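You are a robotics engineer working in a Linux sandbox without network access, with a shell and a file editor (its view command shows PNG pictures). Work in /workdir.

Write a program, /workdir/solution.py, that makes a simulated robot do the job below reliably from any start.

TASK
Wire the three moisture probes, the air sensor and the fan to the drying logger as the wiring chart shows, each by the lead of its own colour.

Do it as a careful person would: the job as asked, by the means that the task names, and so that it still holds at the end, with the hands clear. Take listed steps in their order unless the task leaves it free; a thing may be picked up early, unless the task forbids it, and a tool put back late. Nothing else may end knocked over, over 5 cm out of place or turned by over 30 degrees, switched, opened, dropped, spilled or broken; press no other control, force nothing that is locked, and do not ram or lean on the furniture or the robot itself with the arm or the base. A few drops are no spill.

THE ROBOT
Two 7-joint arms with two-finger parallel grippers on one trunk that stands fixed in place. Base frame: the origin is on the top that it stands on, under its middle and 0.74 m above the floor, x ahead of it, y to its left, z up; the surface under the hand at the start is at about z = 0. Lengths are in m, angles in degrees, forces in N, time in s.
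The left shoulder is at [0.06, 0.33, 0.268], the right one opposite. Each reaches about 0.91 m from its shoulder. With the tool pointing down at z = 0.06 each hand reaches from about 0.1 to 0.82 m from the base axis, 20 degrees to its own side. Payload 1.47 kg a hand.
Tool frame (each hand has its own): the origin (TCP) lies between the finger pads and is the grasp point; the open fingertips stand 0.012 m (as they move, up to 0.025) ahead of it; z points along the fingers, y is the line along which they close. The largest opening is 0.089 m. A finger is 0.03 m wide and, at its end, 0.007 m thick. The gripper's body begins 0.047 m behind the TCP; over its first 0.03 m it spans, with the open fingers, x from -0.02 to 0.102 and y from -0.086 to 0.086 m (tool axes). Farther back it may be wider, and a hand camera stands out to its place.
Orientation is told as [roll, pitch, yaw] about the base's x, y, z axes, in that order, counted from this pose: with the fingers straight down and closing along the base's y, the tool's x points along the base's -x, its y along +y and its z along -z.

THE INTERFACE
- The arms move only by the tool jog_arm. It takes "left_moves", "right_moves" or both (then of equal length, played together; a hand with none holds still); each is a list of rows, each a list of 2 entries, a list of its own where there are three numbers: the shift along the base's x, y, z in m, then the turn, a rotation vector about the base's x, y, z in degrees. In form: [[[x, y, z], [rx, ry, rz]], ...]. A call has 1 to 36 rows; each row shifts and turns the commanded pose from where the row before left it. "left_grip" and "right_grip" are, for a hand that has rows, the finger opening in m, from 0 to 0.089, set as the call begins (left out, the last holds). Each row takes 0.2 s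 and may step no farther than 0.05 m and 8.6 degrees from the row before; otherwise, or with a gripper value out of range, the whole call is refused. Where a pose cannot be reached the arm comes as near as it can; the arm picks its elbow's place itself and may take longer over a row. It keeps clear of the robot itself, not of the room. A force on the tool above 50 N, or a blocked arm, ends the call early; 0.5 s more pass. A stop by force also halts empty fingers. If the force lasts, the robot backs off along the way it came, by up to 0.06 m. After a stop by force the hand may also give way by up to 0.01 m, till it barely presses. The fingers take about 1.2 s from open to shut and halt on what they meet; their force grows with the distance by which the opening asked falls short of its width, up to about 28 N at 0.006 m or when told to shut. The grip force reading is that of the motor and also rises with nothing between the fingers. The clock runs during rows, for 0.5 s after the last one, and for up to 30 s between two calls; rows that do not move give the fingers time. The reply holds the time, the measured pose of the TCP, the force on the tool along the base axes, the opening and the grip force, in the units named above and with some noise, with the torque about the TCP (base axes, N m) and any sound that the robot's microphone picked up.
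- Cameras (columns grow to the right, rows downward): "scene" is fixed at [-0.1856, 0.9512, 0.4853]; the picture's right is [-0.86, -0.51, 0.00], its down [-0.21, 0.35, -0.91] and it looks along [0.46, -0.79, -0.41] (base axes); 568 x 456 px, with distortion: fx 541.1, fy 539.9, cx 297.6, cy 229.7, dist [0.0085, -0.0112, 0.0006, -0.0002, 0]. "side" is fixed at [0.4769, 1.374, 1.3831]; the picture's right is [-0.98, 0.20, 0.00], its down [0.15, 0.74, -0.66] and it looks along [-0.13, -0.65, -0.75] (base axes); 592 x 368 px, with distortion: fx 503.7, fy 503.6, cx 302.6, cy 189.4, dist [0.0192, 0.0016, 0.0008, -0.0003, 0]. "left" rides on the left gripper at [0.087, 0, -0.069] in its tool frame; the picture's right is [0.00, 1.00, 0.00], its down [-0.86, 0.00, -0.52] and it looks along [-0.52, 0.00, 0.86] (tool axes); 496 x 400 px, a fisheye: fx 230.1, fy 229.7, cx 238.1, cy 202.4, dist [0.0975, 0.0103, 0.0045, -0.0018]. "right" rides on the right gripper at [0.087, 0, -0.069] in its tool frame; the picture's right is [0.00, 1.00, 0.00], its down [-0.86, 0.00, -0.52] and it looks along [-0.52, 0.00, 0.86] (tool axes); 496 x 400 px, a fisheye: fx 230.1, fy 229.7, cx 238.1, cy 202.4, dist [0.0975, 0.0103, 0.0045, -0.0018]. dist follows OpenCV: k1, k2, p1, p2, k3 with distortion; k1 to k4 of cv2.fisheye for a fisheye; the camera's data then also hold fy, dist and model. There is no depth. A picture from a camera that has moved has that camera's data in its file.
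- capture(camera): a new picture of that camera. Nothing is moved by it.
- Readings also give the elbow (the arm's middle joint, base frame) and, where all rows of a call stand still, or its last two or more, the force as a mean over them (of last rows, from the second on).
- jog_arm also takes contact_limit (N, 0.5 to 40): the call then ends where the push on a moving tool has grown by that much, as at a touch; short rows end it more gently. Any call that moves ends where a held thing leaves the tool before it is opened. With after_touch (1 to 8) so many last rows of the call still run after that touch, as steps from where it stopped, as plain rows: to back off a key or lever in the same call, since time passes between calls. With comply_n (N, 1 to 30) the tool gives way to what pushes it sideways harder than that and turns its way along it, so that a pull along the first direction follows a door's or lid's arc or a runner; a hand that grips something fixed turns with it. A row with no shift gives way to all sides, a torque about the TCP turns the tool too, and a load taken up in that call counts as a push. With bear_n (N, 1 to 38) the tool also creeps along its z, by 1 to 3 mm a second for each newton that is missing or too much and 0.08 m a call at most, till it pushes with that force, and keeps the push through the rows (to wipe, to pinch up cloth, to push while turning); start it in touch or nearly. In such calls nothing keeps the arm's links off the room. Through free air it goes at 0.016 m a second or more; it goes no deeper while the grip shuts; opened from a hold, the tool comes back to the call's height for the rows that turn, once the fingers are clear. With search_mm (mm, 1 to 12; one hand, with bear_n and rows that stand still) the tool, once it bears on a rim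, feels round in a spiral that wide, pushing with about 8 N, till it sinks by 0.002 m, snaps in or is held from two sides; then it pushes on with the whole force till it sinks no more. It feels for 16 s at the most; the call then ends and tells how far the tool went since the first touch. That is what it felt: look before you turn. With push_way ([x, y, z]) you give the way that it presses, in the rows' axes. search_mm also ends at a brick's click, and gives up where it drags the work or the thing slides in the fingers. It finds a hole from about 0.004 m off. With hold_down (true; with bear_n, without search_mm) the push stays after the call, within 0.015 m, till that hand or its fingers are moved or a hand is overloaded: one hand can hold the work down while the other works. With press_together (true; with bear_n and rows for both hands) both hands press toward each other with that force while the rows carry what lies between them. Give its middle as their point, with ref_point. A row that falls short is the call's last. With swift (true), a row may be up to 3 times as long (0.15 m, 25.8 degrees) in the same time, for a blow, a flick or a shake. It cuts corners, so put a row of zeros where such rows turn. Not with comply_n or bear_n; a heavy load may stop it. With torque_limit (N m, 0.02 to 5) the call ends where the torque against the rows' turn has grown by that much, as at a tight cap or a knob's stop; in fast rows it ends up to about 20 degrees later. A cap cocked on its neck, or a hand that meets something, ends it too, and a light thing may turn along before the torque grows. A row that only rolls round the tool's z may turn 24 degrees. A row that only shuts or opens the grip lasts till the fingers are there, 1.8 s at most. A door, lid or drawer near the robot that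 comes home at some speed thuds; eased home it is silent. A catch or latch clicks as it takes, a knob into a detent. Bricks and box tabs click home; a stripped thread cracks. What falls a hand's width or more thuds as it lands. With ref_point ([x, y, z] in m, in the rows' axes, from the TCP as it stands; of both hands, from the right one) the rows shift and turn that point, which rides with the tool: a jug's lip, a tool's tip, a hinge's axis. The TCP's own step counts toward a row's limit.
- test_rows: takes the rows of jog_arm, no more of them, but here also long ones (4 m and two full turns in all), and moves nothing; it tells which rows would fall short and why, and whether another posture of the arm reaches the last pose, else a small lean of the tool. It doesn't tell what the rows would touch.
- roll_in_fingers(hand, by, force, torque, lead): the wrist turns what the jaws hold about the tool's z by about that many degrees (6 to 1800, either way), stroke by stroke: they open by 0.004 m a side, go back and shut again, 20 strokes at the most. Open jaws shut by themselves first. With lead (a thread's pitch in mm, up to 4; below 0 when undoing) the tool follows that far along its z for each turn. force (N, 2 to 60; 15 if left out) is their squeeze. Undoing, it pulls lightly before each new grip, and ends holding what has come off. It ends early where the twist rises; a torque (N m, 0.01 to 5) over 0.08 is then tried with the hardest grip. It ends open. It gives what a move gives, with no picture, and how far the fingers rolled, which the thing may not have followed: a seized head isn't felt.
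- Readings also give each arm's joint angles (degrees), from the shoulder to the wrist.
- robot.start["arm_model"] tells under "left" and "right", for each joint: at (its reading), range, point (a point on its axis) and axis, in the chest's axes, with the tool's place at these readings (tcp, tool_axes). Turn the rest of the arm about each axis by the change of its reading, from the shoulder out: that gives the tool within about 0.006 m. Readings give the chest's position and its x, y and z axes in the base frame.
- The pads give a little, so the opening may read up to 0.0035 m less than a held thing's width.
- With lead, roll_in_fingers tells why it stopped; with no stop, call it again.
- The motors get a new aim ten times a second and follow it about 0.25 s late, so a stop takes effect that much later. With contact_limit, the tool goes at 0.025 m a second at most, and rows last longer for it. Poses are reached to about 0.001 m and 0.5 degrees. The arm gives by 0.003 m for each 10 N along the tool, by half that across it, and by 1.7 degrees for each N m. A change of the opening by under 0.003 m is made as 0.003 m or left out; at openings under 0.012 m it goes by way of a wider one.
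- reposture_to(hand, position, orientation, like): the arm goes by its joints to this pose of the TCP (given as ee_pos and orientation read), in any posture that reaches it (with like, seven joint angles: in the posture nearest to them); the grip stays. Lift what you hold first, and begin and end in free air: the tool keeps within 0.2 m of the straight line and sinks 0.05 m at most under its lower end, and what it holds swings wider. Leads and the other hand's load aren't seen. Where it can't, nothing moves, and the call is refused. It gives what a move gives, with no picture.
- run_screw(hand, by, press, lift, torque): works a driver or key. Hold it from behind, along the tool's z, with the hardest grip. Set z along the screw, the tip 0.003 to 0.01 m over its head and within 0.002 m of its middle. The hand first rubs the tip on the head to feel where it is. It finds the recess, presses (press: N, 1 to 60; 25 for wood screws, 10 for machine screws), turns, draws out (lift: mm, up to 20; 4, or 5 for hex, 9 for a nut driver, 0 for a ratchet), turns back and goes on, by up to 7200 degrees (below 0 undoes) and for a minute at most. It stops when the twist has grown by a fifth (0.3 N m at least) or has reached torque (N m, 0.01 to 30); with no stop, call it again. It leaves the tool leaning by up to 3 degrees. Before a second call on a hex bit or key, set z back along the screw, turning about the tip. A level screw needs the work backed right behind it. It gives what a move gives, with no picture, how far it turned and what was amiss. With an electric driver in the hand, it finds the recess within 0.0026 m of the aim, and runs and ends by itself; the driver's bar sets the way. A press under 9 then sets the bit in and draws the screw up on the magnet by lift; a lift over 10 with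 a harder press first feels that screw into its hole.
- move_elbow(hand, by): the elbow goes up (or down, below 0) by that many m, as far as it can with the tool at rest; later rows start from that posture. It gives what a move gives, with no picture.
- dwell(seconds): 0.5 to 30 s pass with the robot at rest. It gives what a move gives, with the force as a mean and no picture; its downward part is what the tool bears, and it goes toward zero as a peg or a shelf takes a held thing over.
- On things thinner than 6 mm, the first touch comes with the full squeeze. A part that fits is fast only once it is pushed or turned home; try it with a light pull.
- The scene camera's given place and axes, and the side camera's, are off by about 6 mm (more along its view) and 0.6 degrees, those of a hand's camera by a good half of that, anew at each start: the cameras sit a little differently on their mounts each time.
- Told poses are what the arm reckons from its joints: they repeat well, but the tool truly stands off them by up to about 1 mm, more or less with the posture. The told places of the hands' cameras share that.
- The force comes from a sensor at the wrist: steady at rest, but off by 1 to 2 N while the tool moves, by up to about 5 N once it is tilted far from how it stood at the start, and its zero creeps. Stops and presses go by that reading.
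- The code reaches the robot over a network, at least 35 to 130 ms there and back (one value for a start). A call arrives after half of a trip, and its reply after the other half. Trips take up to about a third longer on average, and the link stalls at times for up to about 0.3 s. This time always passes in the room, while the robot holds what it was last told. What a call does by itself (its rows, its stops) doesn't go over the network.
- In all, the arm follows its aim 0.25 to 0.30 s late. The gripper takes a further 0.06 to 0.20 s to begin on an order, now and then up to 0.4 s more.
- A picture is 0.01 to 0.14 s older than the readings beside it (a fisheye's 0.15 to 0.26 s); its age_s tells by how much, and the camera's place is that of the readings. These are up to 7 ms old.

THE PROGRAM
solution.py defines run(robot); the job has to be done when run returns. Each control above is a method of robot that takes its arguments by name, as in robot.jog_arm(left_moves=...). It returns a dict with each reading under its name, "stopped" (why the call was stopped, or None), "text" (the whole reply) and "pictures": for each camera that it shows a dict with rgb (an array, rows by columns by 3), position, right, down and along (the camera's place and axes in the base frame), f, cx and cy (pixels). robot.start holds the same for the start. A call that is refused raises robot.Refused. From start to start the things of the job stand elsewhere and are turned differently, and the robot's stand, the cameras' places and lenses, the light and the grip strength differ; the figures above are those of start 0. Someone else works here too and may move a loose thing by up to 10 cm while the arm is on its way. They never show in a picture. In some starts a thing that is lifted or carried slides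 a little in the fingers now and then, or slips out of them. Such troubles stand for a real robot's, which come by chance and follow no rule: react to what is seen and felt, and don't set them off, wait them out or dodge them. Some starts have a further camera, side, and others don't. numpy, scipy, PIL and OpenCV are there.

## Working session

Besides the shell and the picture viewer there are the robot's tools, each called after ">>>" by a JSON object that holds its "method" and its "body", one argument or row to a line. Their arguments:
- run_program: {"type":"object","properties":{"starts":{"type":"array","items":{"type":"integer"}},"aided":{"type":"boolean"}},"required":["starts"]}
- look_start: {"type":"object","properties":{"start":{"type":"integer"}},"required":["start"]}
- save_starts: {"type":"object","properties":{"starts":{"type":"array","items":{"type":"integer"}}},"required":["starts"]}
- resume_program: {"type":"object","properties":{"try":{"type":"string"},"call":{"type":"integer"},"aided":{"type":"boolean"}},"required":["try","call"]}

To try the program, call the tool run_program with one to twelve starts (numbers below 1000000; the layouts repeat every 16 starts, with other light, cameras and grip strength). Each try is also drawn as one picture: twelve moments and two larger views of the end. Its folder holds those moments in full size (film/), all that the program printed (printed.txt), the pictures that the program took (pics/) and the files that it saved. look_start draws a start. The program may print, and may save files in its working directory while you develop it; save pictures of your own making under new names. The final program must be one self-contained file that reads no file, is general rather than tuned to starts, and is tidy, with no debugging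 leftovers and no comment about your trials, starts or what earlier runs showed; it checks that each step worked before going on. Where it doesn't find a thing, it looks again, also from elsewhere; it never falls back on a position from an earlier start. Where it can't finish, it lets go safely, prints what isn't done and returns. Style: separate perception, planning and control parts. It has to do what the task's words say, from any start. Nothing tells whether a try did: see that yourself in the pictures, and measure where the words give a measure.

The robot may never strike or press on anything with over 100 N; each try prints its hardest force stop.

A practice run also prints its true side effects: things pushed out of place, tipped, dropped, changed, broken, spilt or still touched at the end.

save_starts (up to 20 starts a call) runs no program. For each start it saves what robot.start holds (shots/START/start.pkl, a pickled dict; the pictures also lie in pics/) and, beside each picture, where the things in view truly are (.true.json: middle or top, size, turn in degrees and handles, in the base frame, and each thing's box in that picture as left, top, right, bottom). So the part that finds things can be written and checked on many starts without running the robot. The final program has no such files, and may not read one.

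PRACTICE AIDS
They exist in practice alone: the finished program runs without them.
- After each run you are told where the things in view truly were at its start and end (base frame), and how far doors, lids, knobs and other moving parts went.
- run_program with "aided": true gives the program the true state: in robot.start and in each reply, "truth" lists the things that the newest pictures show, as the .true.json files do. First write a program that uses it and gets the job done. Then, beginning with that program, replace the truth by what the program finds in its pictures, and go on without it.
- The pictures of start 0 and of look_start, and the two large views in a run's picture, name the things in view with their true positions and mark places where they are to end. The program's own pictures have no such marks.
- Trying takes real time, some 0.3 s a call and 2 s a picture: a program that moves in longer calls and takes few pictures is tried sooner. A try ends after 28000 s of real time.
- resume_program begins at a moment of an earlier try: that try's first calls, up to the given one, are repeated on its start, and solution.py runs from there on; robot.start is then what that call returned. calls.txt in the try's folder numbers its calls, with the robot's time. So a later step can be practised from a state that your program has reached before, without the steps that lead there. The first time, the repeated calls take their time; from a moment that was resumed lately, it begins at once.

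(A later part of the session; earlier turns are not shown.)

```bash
        if cv2.erode(taken, disc(4), borderValue=0).any():
            return COVERED
        if np.count_nonzero(taken[:14]) > 12:
            clutter = AMONG_CABLES
    return clutter


def find_plugs(shares, colour, centre, reach):
    """The plugs of one colour that lie within `reach` (m) of a point on the table, the best first."""
    span = np.arange(-1000 * reach, 1000 * reach, 2.0)
    centre = np.array([centre[0], centre[1], BODY_RADIUS])
    patch = shares.around(centre, 0.0, span, span)
    solid = cv2.filter2D(patch[..., COLOURS.index(colour)], -1, disc(3) / disc(3).sum())
    on_table = cv2.blur(patch[..., BARE], (35, 35)) > 0.25
    solid = np.where(on_table, solid - 0.5 * cv2.blur(patch[..., COLOURS.index(colour)], (19, 19)), 0.0)
    plugs = []
    for _ in range(8):
        row, column = np.unravel_index(solid.argmax(), solid.shape)
        if solid[row, column] < 0.45:
            break
        plug = fit_plug(shares, colour, centre + np.array([span[column], span[row], 0.0]) / 1000, 12, np.arange(0, 360, 12))
        cv2.circle(solid, (column, row), 9, 0.0, -1)
        if plug.score > 0.55 and all(np.linalg.norm(plug.centre - other.centre) > 0.011 for other in plugs):
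            plug.clutter = clutter_at(shares, plug)
            plugs.append(plug)
    return sorted(plugs, key=lambda plug: -plug.score)
EOF
cat > t12.py <<'EOF'
from pv import *
loadsrc('see1','see2','see3')
import pickle
from t11 import truth
res=pickle.load(open('tmp/holes.pkl','rb'))
E={};t0=time.time()
for s in range(16):
    holes,m=res[s]
    A=[View(pic(f),h,0.089,m[h]) for h in('left','right') for f in vfiles(s,h)[4:]]
    row=fit_row(holes)[0];so=name_sockets(A,row,holes)
    lg=[k for k in so if k.device=='logger']
    rd=[read_chart(v,row,lg) for v in A[:2]+A[6:8]] if all(k.label is not None for k in lg) else []
    print(s,''.join(k.device[0] if k.device!='black' else 'k' for k in so),[''.join(str(lg.index(r[c])+1) for c in COLOURS) if r else '-' for r in rd])
    V=[Shares(View(pic(f),h,0.089,m[h])) for h in('left','right') for f in vfiles(s,h)[:4]]
    T=truth(s);found=set()
    for v in V:
        for c in COLOURS:
            for p in find_plugs(v,c,[0.30,v.view.place[1]],0.2):
                d=[(np.linalg.norm(np.array(t['centre'])-(0 if c=='black' else 0.01)*heading(t['yaw']+90)-p.centre),i) for i,t in enumerate(T) if t['name'].startswith(c)]
                dist,i=min(d);t=T[i]
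                if dist>0.01 or abs(wrap(p.yaw-t['yaw']-90))>20:print('   false',c,p.centre,round(p.yaw),round(p.score,2),round(dist,3),round(p.centre[1]-v.view.place[1],2));continue
                e=p.centre-(np.array(t['centre'])-(0 if c=='black' else 0.01)*heading(t['yaw']+90))
                if abs(p.centre[1]-v.view.place[1])<0.13:
                    found.add(i);E.setdefault(c,[]).append([e@heading(p.yaw)*1000,e@heading(p.yaw+90)*1000,wrap(p.yaw-t['yaw']-90),p.score])
                    if p.clutter:print('   clutter',c,p.centre,p.clutter)
    for i,t in enumerate(T):
        if i not in found:print('   missed',t['name'],t['centre'])
for c,e in E.items():print(c,np.mean(e,0).round(2),np.std(e,0).round(2),np.min(e,0).round(2),np.max(e,0).round(2))
print(time.time()-t0)
EOF
python t12.py
```

```text
0 bylllllww ['-', '-', '-', '-']
   false black [0.428  0.5248 0.0073] -174 0.61 0.453 -0.1
   false white [0.1115 0.3505 0.0073] 102 0.61 0.213 -0.07
   false white [0.1025 0.3665 0.0073] 122 0.6 0.216 -0.05
   false white [0.112  0.312  0.0073] 62 0.59 0.21 -0.11
   false black [0.428  0.328  0.0073] 176 0.57 0.287 -0.09
   false white [0.102  0.2942 0.0073] -120 0.6 0.22 0.07
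   false white [0.112  0.3122 0.0073] 64 0.59 0.21 0.09
   false black [ 0.0995 -0.523   0.0073] 154 0.75 0.53 0.1
   false white [ 0.103  -0.3646  0.0073] -120 0.65 0.705 0.06
   false white [ 0.1125 -0.3476  0.0073] 62 0.62 0.685 0.07
   false white [ 0.1125 -0.3086  0.0073] -60 0.59 0.648 0.11
   false white [ 0.1035 -0.2936  0.0073] -46 0.56 0.637 0.13
   false white [ 0.414  -0.122   0.0073] 76 0.67 0.437 0.1
   false white [ 0.112  -0.3485  0.0073] -102 0.66 0.686 -0.13
   false white [ 0.1135 -0.309   0.0073] 100 0.59 0.648 -0.09
   false white [ 0.1025 -0.29    0.0073] 122 0.58 0.634 -0.07
   false white [ 0.104  -0.363   0.0073] -120 0.56 0.703 -0.14
   false black [ 0.5035 -0.1195  0.0073] -138 0.64 0.287 0.1
   clutter yellow [ 0.4655 -0.0725  0.0073] 2
   false white [ 0.4145 -0.1165  0.0073] -80 0.69 0.431 -0.1
   false white [ 0.4245 -0.021   0.0073] 170 0.56 0.342 0.0
   false black [ 0.484  -0.1325  0.0073] -170 0.63 0.274 -0.11
   false black [ 0.502  -0.116   0.0073] 164 0.56 0.284 -0.1
1 rbylllllwk ['-', '-', '-', '-']
   false blue [0.416  0.3101 0.0073] 172 0.59 0.084 -0.11
   false white [0.102  0.3646 0.0073] 120 0.59 0.223 -0.05
   false white [0.111  0.3471 0.0073] -64 0.57 0.206 -0.07
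   false white [0.111  0.3101 0.0073] 62 0.57 0.189 -0.11
   false white [0.111  0.3489 0.0073] 100 0.62 0.207 0.13
   false white [0.4965 0.1029 0.0073] 2 0.6 0.232 -0.12
   false white [0.1115 0.3094 0.0073] -100 0.59 0.188 0.09
   false white [0.474  0.1054 0.0073] 166 0.57 0.209 -0.11
   false red [ 0.301  -0.0166  0.0073] 158 0.56 0.04 -0.04
   false white [ 0.414  -0.3224  0.0073] 70 0.65 0.462 0.1
   false white [ 0.1015 -0.2939  0.0073] -44 0.65 0.44 0.13
   false white [ 0.101  -0.3654  0.0073] -122 0.63 0.507 0.05
   false white [ 0.1105 -0.3099  0.0073] -60 0.61 0.452 0.11
   false white [ 0.1105 -0.3489  0.0073] 62 0.6 0.489 0.07
   false black [ 0.5035 -0.3219  0.0073] -142 0.64 0.256 0.1
   false black [ 0.4625 -0.3129  0.0073] 148 0.56 0.214 0.11
   false red [ 0.3005 -0.0186  0.0073] 160 0.68 0.04 0.2
   false white [ 0.414  -0.3146  0.0073] -54 0.7 0.454 -0.1
   false white [ 0.1105 -0.3501  0.0073] -102 0.66 0.49 -0.13
   false white [ 0.1115 -0.3106  0.0073] 100 0.65 0.452 -0.09
   false white [ 0.1005 -0.2916  0.0073] 122 0.59 0.438 -0.07
   false white [ 0.422  -0.2216  0.0073] 170 0.56 0.371 -0.0
   false white [ 0.4225 -0.1776  0.0073] 82 0.56 0.332 0.04
   false black [ 0.483  -0.3321  0.0073] 172 0.59 0.241 -0.11
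   false black [ 0.209  -0.1201  0.0073] -12 0.56 0.093 0.1
   false red [ 0.302  -0.0174  0.0073] 158 0.59 0.039 0.0
   false black [ 0.246  -0.2154  0.0073] 160 0.58 0.023 -0.2
   false black [ 0.2075 -0.2054  0.0073] -10 0.55 0.063 -0.19
2 rbylllllw ['-', '-', '-', '-']
   false white [0.1005 0.3666 0.0073] 122 0.62 0.477 -0.05
   false white [0.1015 0.2946 0.0073] 44 0.61 0.41 -0.13
   false white [0.1105 0.3501 0.0073] -62 0.6 0.458 -0.07
   false black [0.41   0.4076 0.0073] -16 0.56 0.842 -0.01
   false white [0.11   0.3502 0.0073] 104 0.65 0.458 0.13
   false white [0.101  0.3652 0.0073] -42 0.63 0.475 0.14
   false white [0.1115 0.3107 0.0073] -100 0.56 0.421 0.09
   false black [0.172  0.4102 0.0073] -54 0.73 0.841 0.19
   false black [0.389  0.4102 0.0073] -94 0.7 0.842 0.19
   false yellow [ 0.414  -0.0876  0.0073] 172 0.72 0.523 -0.11
   false white [ 0.487  -0.5004  0.0073] 24 0.57 0.362 0.12
   false black [ 0.51   -0.6709  0.0073] 172 0.64 0.229 -0.05
   false black [ 0.4535 -0.6474  0.0073] -170 0.63 0.169 -0.03
   false black [ 0.5    -0.5964  0.0073] 38 0.6 0.188 0.02
   false black [ 0.464  -0.5914  0.0073] -172 0.6 0.152 0.03
   false white [ 0.111  -0.348   0.0073] 62 0.62 0.224 0.07
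   false white [ 0.102  -0.3635  0.0073] -120 0.61 0.241 0.06
   false white [ 0.101  -0.293   0.0073] -40 0.56 0.201 0.13
   false yellow [ 0.416  -0.1106  0.0073] -172 0.57 0.5 0.11
   false white [ 0.112  -0.3106  0.0073] -62 0.59 0.201 -0.09
   false white [ 0.103  -0.2941  0.0073] 120 0.56 0.2 -0.07
   false yellow [ 0.4135 -0.1288  0.0073] 170 0.56 0.482 -0.11
3 rbylllllwk ['-', '-', '-', '-']
   false white [0.1015 0.3677 0.0073] 120 0.61 0.341 -0.05
   false white [0.111  0.3107 0.0073] 62 0.58 0.295 -0.11
   false white [0.111  0.3492 0.0073] -62 0.57 0.321 -0.07
   false black [0.171  0.6097 0.0073] -56 0.67 0.752 0.19
   false black [0.388  0.6117 0.0073] -94 0.64 0.733 0.19
   false yellow [0.414  0.1118 0.0073] 172 0.73 0.542 -0.11
   false white [0.11   0.3508 0.0073] 102 0.6 0.323 0.13
   false white [0.099  0.2918 0.0073] -122 0.58 0.293 0.07
   false white [0.1105 0.3118 0.0073] 62 0.56 0.296 0.09
   false black [ 0.2225 -0.8068  0.0073] 68 0.73 0.51 -0.19
   false black [ 0.386  -0.8088  0.0073] 94 0.68 0.52 -0.19
   false black [ 0.3765 -0.7993  0.0073] -6 0.6 0.509 -0.18
   false white [ 0.111  -0.3087  0.0073] 102 0.64 0.384 0.11
   false white [ 0.111  -0.3487  0.0073] -102 0.63 0.417 0.07
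   false white [ 0.102  -0.3652  0.0073] -120 0.62 0.436 0.05
   false white [ 0.1015 -0.2932  0.0073] -42 0.6 0.378 0.13
   false white [ 0.462  -0.3072  0.0073] 0 0.59 0.327 0.11
   false black [ 0.508  -0.4692  0.0073] 172 0.69 0.284 -0.05
   false black [ 0.2495 -0.2602  0.0073] 158 0.69 0.05 0.16
   false black [ 0.462  -0.3907  0.0073] -172 0.62 0.203 0.03
   false black [ 0.4515 -0.4462  0.0073] -170 0.6 0.225 -0.03
   false black [ 0.496  -0.3922  0.0073] 26 0.57 0.235 0.03
   false white [ 0.1125 -0.3102  0.0073] 100 0.62 0.385 -0.09
   false white [ 0.1115 -0.3497  0.0073] -102 0.61 0.417 -0.13
   false white [ 0.1025 -0.3647  0.0073] 42 0.6 0.435 -0.15
   false black [ 0.258  -0.2602  0.0073] -16 0.76 0.045 -0.04
   false black [ 0.2335 -0.2562  0.0073] 162 0.58 0.064 -0.04
   false yellow [0.413  0.0881 0.0073] -168 0.58 0.519 0.11
   false black [ 0.239  -0.1879  0.0073] 142 0.55 0.119 -0.17
4 rbylllllww ['-', '-', '-', '-']
   false blue [0.418  0.3078 0.0073] 172 0.72 0.092 -0.11
   false white [0.1105 0.3478 0.0073] 100 0.64 0.206 -0.07
   false white [0.11   0.3083 0.0073] -102 0.64 0.188 -0.11
   false white [0.1015 0.3643 0.0073] 120 0.63 0.223 -0.05
   false black [0.422  0.3208 0.0073] 166 0.57 0.317 -0.09
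   false white [0.452  0.1028 0.0073] 172 0.62 0.175 -0.11
   false white [0.1005 0.2918 0.0073] -120 0.59 0.19 0.08
   false white [0.11   0.3498 0.0073] 102 0.58 0.208 0.14
   false white [0.499  0.0983 0.0073] 0 0.57 0.222 -0.12
   false white [0.111  0.3103 0.0073] -100 0.55 0.187 0.1
   false black [0.292  0.0223 0.0073] -172 0.58 0.027 -0.19
   false white [ 0.4155 -0.3224  0.0073] 74 0.6 0.45 0.09
   false white [ 0.1015 -0.2939  0.0073] -42 0.6 0.436 0.12
   false white [ 0.111  -0.3494  0.0073] -102 0.6 0.484 0.07
   false white [ 0.1115 -0.3099  0.0073] -60 0.59 0.447 0.11
   false white [ 0.103  -0.3649  0.0073] -120 0.57 0.501 0.05
   false black [ 0.501  -0.3254  0.0073] -144 0.62 0.289 0.09
   false black [ 0.413  -0.3429  0.0073] -180 0.59 0.258 0.07
   false black [ 0.4615 -0.3159  0.0073] 150 0.58 0.257 0.1
   false white [ 0.4165 -0.3157  0.0073] -62 0.61 0.444 -0.1
   false white [ 0.113  -0.3122  0.0073] 98 0.61 0.449 -0.1
   false white [ 0.426  -0.2237  0.0073] -180 0.56 0.361 -0.01
   false black [ 0.415  -0.2987  0.0073] -180 0.59 0.218 -0.08
   false black [ 0.507  -0.3267  0.0073] 24 0.56 0.293 -0.11
5 rbylllllw ['-', '-', '-', '-']
   false white [0.111  0.3492 0.0073] -64 0.63 0.453 -0.07
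   false white [0.102  0.3662 0.0073] 120 0.62 0.473 -0.05
   false white [0.1015 0.2947 0.0073] 44 0.6 0.41 -0.13
   false white [0.111  0.3107 0.0073] 62 0.56 0.419 -0.11
   false black [0.412  0.4172 0.0073] -92 0.55 0.833 -0.0
   false white [0.11   0.3507 0.0073] 102 0.71 0.455 0.13
   false white [0.101  0.3657 0.0073] -42 0.67 0.473 0.15
   false white [0.1115 0.3117 0.0073] -100 0.61 0.42 0.09
   false white [0.101  0.2937 0.0073] -122 0.57 0.409 0.07
   false black [0.3825 0.4107 0.0073] -98 0.72 0.823 0.19
   false black [0.1695 0.4102 0.0073] -54 0.71 0.829 0.19
   false black [0.362  0.4012 0.0073] 2 0.58 0.811 0.18
   false black [0.338  0.4017 0.0073] -16 0.55 0.811 0.18
   false black [0.2975 0.4012 0.0073] -164 0.55 0.809 0.18
   false yellow [ 0.4145 -0.0884  0.0073] 170 0.75 0.512 -0.11
   false black [ 0.51   -0.6734  0.0073] 170 0.63 0.275 -0.06
   false black [ 0.454  -0.6494  0.0073] -172 0.62 0.215 -0.03
   false black [ 0.4635 -0.5929  0.0073] -172 0.58 0.198 0.02
   false black [ 0.497  -0.5929  0.0073] 24 0.56 0.23 0.02
   false white [ 0.11   -0.3494  0.0073] 62 0.6 0.265 0.07
   false white [ 0.101  -0.3649  0.0073] -120 0.6 0.282 0.05
   false white [ 0.11   -0.3099  0.0073] 102 0.57 0.243 0.11
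   false yellow [ 0.4135 -0.1107  0.0073] -168 0.57 0.491 0.11
   false white [ 0.111  -0.3122  0.0073] -64 0.58 0.243 -0.09
   false white [ 0.1015 -0.2947  0.0073] 120 0.55 0.243 -0.08
   false yellow [ 0.4135 -0.1269  0.0073] 170 0.55 0.476 -0.11
6 rbylllllww ['-', '-', '-', '-']
   false white [0.102  0.3652 0.0073] 118 0.61 0.233 -0.05
   false white [0.11   0.3092 0.0073] -102 0.59 0.201 -0.11
   false white [0.1105 0.3492 0.0073] 100 0.59 0.218 -0.07
   false white [0.11   0.3502 0.0073] 100 0.57 0.219 0.13
   false white [0.1105 0.3107 0.0073] -100 0.56 0.201 0.09
   false white [0.491  0.1062 0.0073] 0 0.56 0.156 -0.11
   false white [0.1005 0.2927 0.0073] -120 0.56 0.204 0.07
   clutter red [ 0.29   -0.0514  0.0073] 1
   false white [ 0.413  -0.3227  0.0073] 80 0.62 0.447 0.1
   false white [ 0.11   -0.3102  0.0073] -60 0.57 0.484 0.11
   false white [ 0.101  -0.3657  0.0073] -120 0.56 0.537 0.05
   false white [ 0.11   -0.3487  0.0073] 62 0.56 0.518 0.07
   false black [ 0.5015 -0.3227  0.0073] -142 0.63 0.226 0.1
   false black [ 0.459  -0.3157  0.0073] 156 0.59 0.201 0.1
   false red [ 0.248  -0.0512  0.0073] 174 0.55 0.042 0.17
   false white [ 0.412  -0.3142  0.0073] -60 0.65 0.439 -0.1
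   false black [ 0.2775 -0.0392  0.0073] -156 0.62 0.065 0.18
   false black [ 0.507  -0.3227  0.0073] 138 0.58 0.229 -0.1
   false black [ 0.478  -0.3342  0.0073] -164 0.56 0.225 -0.12
   clutter red [ 0.29   -0.0517  0.0073] 1
7 bylllllww ['-', '-', '-', '-']
   false black [0.426  0.5232 0.0073] -180 0.8 0.386 -0.1
   false white [0.1015 0.3661 0.0073] 120 0.63 0.191 -0.06
   false white [0.1105 0.3491 0.0073] -62 0.59 0.179 -0.07
   false white [0.1105 0.3096 0.0073] 60 0.58 0.178 -0.11
   false white [0.1015 0.2941 0.0073] 46 0.57 0.188 -0.13
   false black [0.426  0.4276 0.0073] -180 0.64 0.297 0.01
   false black [0.417  0.3226 0.0073] -172 0.58 0.199 -0.1
   clutter red [0.303  0.1374 0.0073] 1
   false white [0.1015 0.2939 0.0073] -118 0.64 0.188 0.07
   false white [0.111  0.3119 0.0073] 64 0.6 0.177 0.09
   false white [0.111  0.3504 0.0073] 102 0.57 0.179 0.13
   clutter black [0.3095 0.1544 0.0073] 2
   false black [0.205  0.1869 0.0073] 160 0.6 0.109 -0.04
   false black [0.243  0.1754 0.0073] -12 0.57 0.069 -0.05
   clutter red [0.303  0.1371 0.0073] 2
   false black [0.203  0.1381 0.0073] 168 0.61 0.107 0.12
   false black [0.2485 0.1731 0.0073] -10 0.57 0.063 0.15
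   false black [0.192  0.1836 0.0073] 168 0.57 0.12 0.16
   false black [ 0.095  -0.5234  0.0073] 156 0.75 0.594 0.1
   false white [ 0.101  -0.364   0.0073] -120 0.65 0.712 0.06
   false white [ 0.109  -0.3485  0.0073] 62 0.62 0.695 0.07
   false white [ 0.11   -0.31    0.0073] -62 0.55 0.657 0.11
   false white [ 0.4125 -0.1254  0.0073] 54 0.7 0.465 0.1
   false white [ 0.1095 -0.3509  0.0073] -104 0.67 0.697 -0.13
   false white [ 0.0995 -0.3664  0.0073] 42 0.66 0.714 -0.14
   false white [ 0.1115 -0.3114  0.0073] 100 0.61 0.658 -0.09
   false white [ 0.1    -0.2924  0.0073] 122 0.61 0.643 -0.07
   false black [ 0.5055 -0.1204  0.0073] -140 0.65 0.258 0.1
   false black [ 0.4625 -0.1144  0.0073] 160 0.6 0.221 0.11
   false white [ 0.413  -0.1146  0.0073] -54 0.71 0.455 -0.09
   false white [0.422  0.0224 0.0073] 84 0.57 0.329 0.04
   false white [ 0.423  -0.0226  0.0073] 172 0.56 0.371 -0.0
   false black [0.204  0.1369 0.0073] 168 0.67 0.107 0.16
   false black [0.1745 0.1754 0.0073] 46 0.62 0.136 0.2
   false black [0.23   0.1744 0.0073] 166 0.6 0.081 0.2
8 rbylllllww ['-', '-', '-', '-']
   false blue [0.416  0.3122 0.0073] 170 0.59 0.089 -0.11
   false white [0.1105 0.3112 0.0073] -104 0.61 0.192 -0.11
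   false white [0.1015 0.3677 0.0073] 120 0.61 0.225 -0.05
   false white [0.111  0.3507 0.0073] 100 0.61 0.208 -0.07
   false white [0.101  0.2952 0.0073] 44 0.57 0.197 -0.13
   false black [0.424  0.3217 0.0073] 166 0.66 0.408 -0.1
   false white [0.496  0.1032 0.0073] 0 0.66 0.18 -0.12
   false white [0.1115 0.3517 0.0073] 102 0.6 0.208 0.13
   false white [0.4655 0.1062 0.0073] 172 0.6 0.149 -0.12
   false white [0.112  0.3122 0.0073] -100 0.58 0.191 0.09
   false white [0.101  0.2947 0.0073] -120 0.58 0.197 0.07
   false black [0.4245 0.2287 0.0073] -168 0.64 0.328 0.01
   clutter black [ 0.238  -0.044   0.0073] 1
   false black [ 0.212  -0.0505  0.0073] -176 0.63 0.028 -0.07
   false black [ 0.212  -0.177   0.0073] -170 0.57 0.058 -0.2
   false white [ 0.4155 -0.3214  0.0073] 80 0.62 0.456 0.1
   false white [ 0.1115 -0.3499  0.0073] 62 0.59 0.517 0.07
   false white [ 0.1025 -0.3664  0.0073] -120 0.59 0.535 0.06
   false white [ 0.1115 -0.3109  0.0073] -60 0.57 0.481 0.11
   false black [ 0.503  -0.3224  0.0073] -140 0.64 0.283 0.1
   false black [ 0.4605 -0.3154  0.0073] 154 0.56 0.244 0.11
   false white [ 0.415  -0.3147  0.0073] -60 0.64 0.449 -0.09
   false white [ 0.111  -0.3512  0.0073] -102 0.63 0.518 -0.13
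   false white [ 0.1125 -0.3117  0.0073] 100 0.57 0.481 -0.09
   false black [ 0.211  -0.0532  0.0073] -178 0.6 0.03 0.17
   false black [ 0.5005 -0.3172  0.0073] 168 0.57 0.278 -0.09
   clutter black [ 0.238  -0.0444  0.0073] 1
   false black [ 0.213  -0.0509  0.0073] -176 0.58 0.027 -0.03
9 bylllllww ['-', '-', '-', '-']
   false black [0.4235 0.5239 0.0073] -176 0.69 0.333 -0.1
   false white [0.4895 0.3061 0.0073] -2 0.67 0.168 -0.11
   false white [0.11   0.3111 0.0073] -102 0.6 0.212 -0.11
   false white [0.1105 0.3506 0.0073] 102 0.58 0.216 -0.07
   false white [0.101  0.2956 0.0073] 44 0.57 0.221 -0.12
   false black [0.444  0.3276 0.0073] 4 0.7 0.16 -0.09
   false black [0.426  0.3281 0.0073] 174 0.68 0.15 -0.09
   clutter red [0.308  0.1599 0.0073] 1
   false white [0.111  0.3119 0.0073] -100 0.61 0.211 0.09
   false white [0.102  0.2954 0.0073] -120 0.58 0.22 0.07
   false white [0.1105 0.3514 0.0073] 100 0.57 0.216 0.13
   false black [0.222  0.1509 0.0073] -178 0.67 0.135 -0.07
   false black [0.277  0.1569 0.0073] 12 0.6 0.083 -0.06
   false black [0.276  0.153  0.0073] 10 0.72 0.086 0.13
   false black [0.233  0.15   0.0073] -180 0.7 0.125 0.13
   false black [0.2515 0.148  0.0073] -170 0.66 0.11 0.13
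   false black [ 0.102  -0.5259  0.0073] 156 0.76 0.654 0.09
   false white [ 0.1065 -0.3549  0.0073] -110 0.66 0.698 0.06
   false white [ 0.109  -0.3099  0.0073] -62 0.56 0.654 0.11
   false white [ 0.0985 -0.2929  0.0073] 122 0.56 0.642 0.13
   false white [ 0.108  -0.3508  0.0073] -102 0.65 0.693 -0.13
   false white [ 0.4135 -0.1218  0.0073] 74 0.63 0.44 0.1
   false white [ 0.1095 -0.3113  0.0073] 100 0.62 0.655 -0.09
   false white [ 0.1045 -0.3003  0.0073] 112 0.6 0.647 -0.08
   false black [ 0.504  -0.1203  0.0073] -140 0.64 0.241 0.1
   false black [ 0.4615 -0.1148  0.0073] 156 0.57 0.213 0.1
   false white [ 0.413  -0.1146  0.0073] -58 0.67 0.433 -0.1
   false black [0.276  0.1519 0.0073] 10 0.74 0.087 0.17
   false black [0.2505 0.1474 0.0073] -170 0.67 0.111 0.17
   false black [ 0.47   -0.1301  0.0073] 172 0.65 0.231 -0.11
   false black [ 0.5035 -0.1306  0.0073] -166 0.61 0.249 -0.11
10 bylllllwk ['-', '-', '-', '-']
   false blue [0.418  0.5106 0.0073] 172 0.57 0.177 -0.11
   false white [0.49   0.3045 0.0073] 0 0.64 0.192 -0.12
   false white [0.1015 0.2935 0.0073] 42 0.62 0.199 -0.13
   false white [0.111  0.349  0.0073] 102 0.62 0.184 -0.07
   false white [0.11   0.3095 0.0073] 62 0.59 0.188 -0.11
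   false white [0.102  0.365  0.0073] 120 0.58 0.195 -0.06
   false black [0.4295 0.326  0.0073] 174 0.57 0.276 -0.09
   false white [0.1115 0.3101 0.0073] -100 0.67 0.186 0.09
   false white [0.1105 0.3496 0.0073] 102 0.62 0.185 0.13
   false white [0.1015 0.2926 0.0073] -120 0.59 0.2 0.07
   false black [0.181  0.0241 0.0073] -174 0.56 0.055 -0.2
   false black [0.187  0.1466 0.0073] -168 0.58 0.027 0.13
   false black [ 0.091  -0.5225  0.0073] 158 0.71 0.573 0.1
   false white [ 0.111  -0.3496  0.0073] -102 0.67 0.604 0.08
   false white [ 0.111  -0.3101  0.0073] 102 0.66 0.567 0.11
   false white [ 0.1015 -0.2951  0.0073] -42 0.62 0.556 0.13
   false white [ 0.102  -0.3661  0.0073] -120 0.61 0.622 0.06
   false white [ 0.4145 -0.1222  0.0073] 78 0.65 0.352 0.1
   false white [ 0.102  -0.3652  0.0073] 44 0.62 0.621 -0.14
   false white [ 0.11   -0.3517  0.0073] 60 0.58 0.606 -0.13
   false white [ 0.102  -0.2942  0.0073] 120 0.58 0.555 -0.07
   false white [ 0.1115 -0.3117  0.0073] -62 0.57 0.568 -0.09
   false black [ 0.4795 -0.3447  0.0073] 170 0.72 0.449 -0.12
   false black [ 0.4985 -0.1222  0.0073] 4 0.59 0.305 0.1
   false white [ 0.414  -0.1145  0.0073] -62 0.63 0.345 -0.09
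   false white [ 0.4235 -0.0225  0.0073] 172 0.56 0.261 0.0
   false black [ 0.5    -0.1175  0.0073] 166 0.59 0.304 -0.09
   false black [ 0.461  -0.1355  0.0073] -168 0.57 0.281 -0.11
11 rbylllllw ['-', '-', '-', '-']
   false black [0.09   0.5232 0.0073] -156 0.75 0.868 -0.1
   false black [0.1845 0.5287 0.0073] -76 0.59 0.854 -0.1
   false white [0.11   0.3487 0.0073] -64 0.62 0.342 -0.08
   false white [0.101  0.3657 0.0073] 120 0.59 0.362 -0.06
   false white [0.1    0.2947 0.0073] 44 0.56 0.301 -0.13
   false black [0.408  0.5057 0.0073] -16 0.55 0.827 0.08
   false white [0.108  0.3541 0.0073] 104 0.67 0.348 0.13
   false white [0.11   0.3131 0.0073] -100 0.6 0.311 0.09
   false white [ 0.485  -0.0913  0.0073] 164 0.68 0.239 -0.12
   false black [0.4315 0.0282 0.0073] 174 0.63 0.364 0.0
   false white [ 0.415  -0.5257  0.0073] 60 0.61 0.476 0.09
   false black [ 0.2505 -0.4567  0.0073] -164 0.57 0.076 0.16
   false black [ 0.462  -0.5137  0.0073] 152 0.55 0.155 0.11
   false black [ 0.1925 -0.4202  0.0073] -172 0.55 0.134 0.2
   clutter yellow [ 0.2315 -0.4735  0.0073] 1
   false white [ 0.101  -0.3655  0.0073] -122 0.62 0.32 0.05
   false white [ 0.1105 -0.349   0.0073] 62 0.61 0.301 0.07
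   false white [ 0.1005 -0.2945  0.0073] -42 0.61 0.259 0.13
   false white [ 0.4145 -0.516   0.0073] -66 0.61 0.467 -0.1
   false white [ 0.1105 -0.3105  0.0073] -62 0.59 0.267 0.11
   false black [ 0.216  -0.46    0.0073] -166 0.62 0.11 -0.04
   false black [ 0.502  -0.5195  0.0073] 166 0.57 0.193 -0.1
   false white [ 0.1105 -0.3108  0.0073] 100 0.6 0.267 -0.09
   false white [ 0.0995 -0.3668  0.0073] 42 0.57 0.322 -0.15
   false white [ 0.1005 -0.2948  0.0073] 120 0.55 0.259 -0.08
   false white [ 0.1095 -0.3503  0.0073] 62 0.55 0.302 -0.13
   false blue [0.413  0.0877 0.0073] -166 0.59 0.134 0.11
12 rbylllllww ['-', '-', '-', '-']
   false blue [0.417  0.3098 0.0073] 172 0.66 0.101 -0.11
   false white [0.11   0.3093 0.0073] 60 0.59 0.3 -0.11
   false white [0.101  0.2948 0.0073] 42 0.58 0.3 -0.12
   false white [0.111  0.3483 0.0073] -64 0.58 0.322 -0.07
   false white [0.102  0.3653 0.0073] 120 0.56 0.34 -0.05
   false white [0.454  0.1045 0.0073] 172 0.62 0.101 -0.11
   false white [0.5    0.1    0.0073] 0 0.62 0.146 -0.12
   false white [0.1105 0.3505 0.0073] 100 0.59 0.324 0.13
   false white [0.111  0.312  0.0073] 62 0.57 0.301 0.09
   false white [0.1015 0.2945 0.0073] -120 0.56 0.3 0.08
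   false white [ 0.412  -0.3262  0.0073] 60 0.61 0.355 0.09
   false white [ 0.101  -0.3642  0.0073] -120 0.6 0.452 0.05
   false white [ 0.1005 -0.2937  0.0073] -42 0.6 0.394 0.12
   false white [ 0.11   -0.3102  0.0073] -62 0.59 0.402 0.11
   false white [ 0.11   -0.3482  0.0073] 62 0.59 0.433 0.07
   false black [ 0.5005 -0.3237  0.0073] -142 0.64 0.183 0.09
   false black [ 0.327  -0.2227  0.0073] 176 0.61 0.023 0.2
   false white [ 0.4115 -0.3152  0.0073] -60 0.69 0.344 -0.1
   false white [ 0.109  -0.3507  0.0073] -104 0.62 0.436 -0.13
   false white [ 0.111  -0.3107  0.0073] 100 0.58 0.401 -0.09
   false white [ 0.101  -0.2937  0.0073] 120 0.56 0.393 -0.08
   false white [ 0.423  -0.2232  0.0073] 168 0.55 0.259 -0.01
   false black [ 0.482  -0.3342  0.0073] -172 0.65 0.175 -0.12
   false black [ 0.4995 -0.3187  0.0073] 166 0.56 0.179 -0.1
13 bylllllwk ['-', '-', '-', '-']
   false blue [0.4205 0.5113 0.0073] 172 0.59 0.194 -0.11
   false white [0.101  0.3656 0.0073] 120 0.62 0.232 -0.06
   false white [0.1015 0.2951 0.0073] 44 0.59 0.222 -0.13
   false white [0.505  0.3016 0.0073] -22 0.59 0.182 -0.12
   false white [0.11   0.3101 0.0073] 60 0.57 0.213 -0.11
   false black [0.4305 0.3286 0.0073] 174 0.65 0.273 -0.09
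   false white [0.1005 0.2934 0.0073] -122 0.61 0.223 0.07
   false white [0.111  0.3114 0.0073] -100 0.6 0.212 0.09
   false white [0.1105 0.3509 0.0073] 100 0.55 0.219 0.13
   clutter black [0.2205 0.1589 0.0073] 1
   false black [0.201  0.1499 0.0073] -148 0.58 0.019 -0.07
   false black [0.199  0.1486 0.0073] -166 0.6 0.021 0.13
   false black [ 0.0995 -0.5233  0.0073] 152 0.75 0.586 0.1
   false white [ 0.103  -0.3629  0.0073] -118 0.66 0.698 0.06
   false white [ 0.1105 -0.3479  0.0073] 62 0.59 0.681 0.07
   false white [ 0.11   -0.3084  0.0073] -60 0.58 0.644 0.11
   false white [ 0.111  -0.3488  0.0073] -102 0.66 0.682 -0.13
   false white [ 0.1115 -0.3093  0.0073] 100 0.63 0.644 -0.09
   false white [ 0.414  -0.1228  0.0073] 70 0.63 0.431 0.1
   false white [ 0.1015 -0.2918  0.0073] 122 0.6 0.631 -0.07
   false black [ 0.5025 -0.1213  0.0073] -140 0.64 0.288 0.1
   false white [ 0.413  -0.1144  0.0073] -64 0.65 0.423 -0.09
   false black [ 0.471  -0.1314  0.0073] -180 0.62 0.269 -0.11
   false black [0.1995 0.1466 0.0073] -168 0.62 0.022 0.17
14 rbylllllw ['-', '-', '-', '-']
   false white [0.11   0.3491 0.0073] 100 0.66 0.454 -0.07
   false white [0.1095 0.3096 0.0073] -104 0.63 0.418 -0.11
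   false white [0.0995 0.2946 0.0073] 42 0.62 0.408 -0.13
   false white [0.101  0.3656 0.0073] 120 0.61 0.473 -0.06
   false black [0.408  0.4171 0.0073] -98 0.58 0.835 -0.01
   false black [0.163  0.4056 0.0073] 178 0.55 0.801 -0.02
   false white [0.109  0.3513 0.0073] 102 0.67 0.457 0.13
   false white [0.0995 0.3668 0.0073] -42 0.66 0.475 0.14
   false white [0.1105 0.3123 0.0073] -100 0.59 0.42 0.09
   false black [0.383  0.4128 0.0073] -90 0.7 0.825 0.19
   false black [0.1675 0.4103 0.0073] -74 0.7 0.805 0.19
   false yellow [ 0.414  -0.0861  0.0073] 172 0.74 0.576 -0.11
   false black [0.472  0.0249 0.0073] -160 0.57 0.494 0.0
   false white [ 0.458  -0.5079  0.0073] 0 0.6 0.352 0.11
   false black [ 0.508  -0.6729  0.0073] 170 0.64 0.298 -0.06
   false black [ 0.4605 -0.5909  0.0073] -170 0.62 0.218 0.03
   false black [ 0.451  -0.6479  0.0073] -170 0.61 0.237 -0.03
   false black [ 0.501  -0.5944  0.0073] 36 0.59 0.257 0.02
   false black [ 0.148  -0.4209  0.0073] -154 0.57 0.068 0.2
   false white [ 0.1025 -0.362   0.0073] -118 0.67 0.244 0.06
   false white [ 0.11   -0.3485  0.0073] -102 0.67 0.23 0.07
   false white [ 0.1105 -0.309   0.0073] 100 0.62 0.206 0.11
   false yellow [ 0.413  -0.1112  0.0073] -170 0.58 0.551 0.11
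   false white [ 0.111  -0.3097  0.0073] 100 0.62 0.206 -0.09
   false white [ 0.101  -0.2917  0.0073] 120 0.62 0.206 -0.07
   false white [ 0.101  -0.3652  0.0073] 44 0.6 0.247 -0.15
   false white [ 0.1105 -0.3492  0.0073] -102 0.58 0.23 -0.13
   false black [ 0.193  -0.3982  0.0073] -152 0.64 0.018 -0.18
   false black [ 0.417  -0.0732  0.0073] -178 0.55 0.382 -0.05
   missed yellow plug [0.394, -0.767, 0.007]
15 rbylllllwk ['-', '-', '-', '-']
   false blue [0.4155 0.3093 0.0073] 172 0.7 0.104 -0.11
   false white [0.102  0.2948 0.0073] 44 0.58 0.192 -0.12
   false white [0.1115 0.3483 0.0073] -64 0.58 0.2 -0.07
   false white [0.111  0.3103 0.0073] 60 0.57 0.187 -0.11
   false white [0.103  0.3643 0.0073] 118 0.56 0.216 -0.05
   false white [0.1115 0.3493 0.0073] 100 0.63 0.201 0.13
   false white [0.112  0.3103 0.0073] -100 0.62 0.186 0.09
   false white [0.462  0.1033 0.0073] 172 0.61 0.173 -0.12
   false white [0.476  0.1038 0.0073] 164 0.58 0.187 -0.12
   clutter red [ 0.295  -0.0475  0.0073] 1
   false white [ 0.414  -0.3258  0.0073] 56 0.67 0.473 0.09
   false white [ 0.1025 -0.3658  0.0073] -120 0.64 0.531 0.05
   false white [ 0.111  -0.3498  0.0073] 62 0.6 0.513 0.07
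   false white [ 0.1025 -0.2943  0.0073] -44 0.59 0.465 0.13
   false white [ 0.112  -0.3103  0.0073] -60 0.58 0.476 0.11
   false black [ 0.5055 -0.3223  0.0073] -142 0.63 0.265 0.1
   false black [ 0.464  -0.3158  0.0073] 156 0.61 0.24 0.1
   false white [ 0.414  -0.3139  0.0073] -56 0.68 0.462 -0.09
   false white [ 0.103  -0.2919  0.0073] 120 0.59 0.463 -0.07
   false white [ 0.1135 -0.3109  0.0073] 100 0.58 0.476 -0.09
   false white [ 0.112  -0.3509  0.0073] -104 0.58 0.514 -0.13
   false black [ 0.218  -0.0269  0.0073] -156 0.65 0.112 0.19
   false black [ 0.482  -0.3319  0.0073] -180 0.61 0.262 -0.11
   clutter red [ 0.2955 -0.0484  0.0073] 1
blue [ 0.05 -0.04  0.35  0.91] [0.77 0.7  0.81 0.03] [-1.92 -1.56 -1.    0.84] [1.32 1.54 2.   0.95]
white [ 0.89 -0.13 -0.02  0.93] [0.89 0.96 1.17 0.03] [-0.87 -2.16 -2.    0.86] [2.62 2.1  2.   1.  ]
red [ 0.63 -0.24 -0.16  0.91] [0.86 0.75 1.01 0.03] [-1.03 -2.2  -2.    0.83] [2.57 1.07 2.   0.97]
black [ 0.55 -0.13 -0.07  0.83] [0.88 1.03 1.11 0.06] [-1.48 -2.14 -2.    0.66] [2.56 2.07 3.   0.93]
yellow [ 0.47  0.07 -0.21  0.88] [0.96 0.68 0.67 0.03] [-1.56 -1.12 -2.    0.8 ] [2.05 1.76 1.   0.93]
64.66272044181824
```

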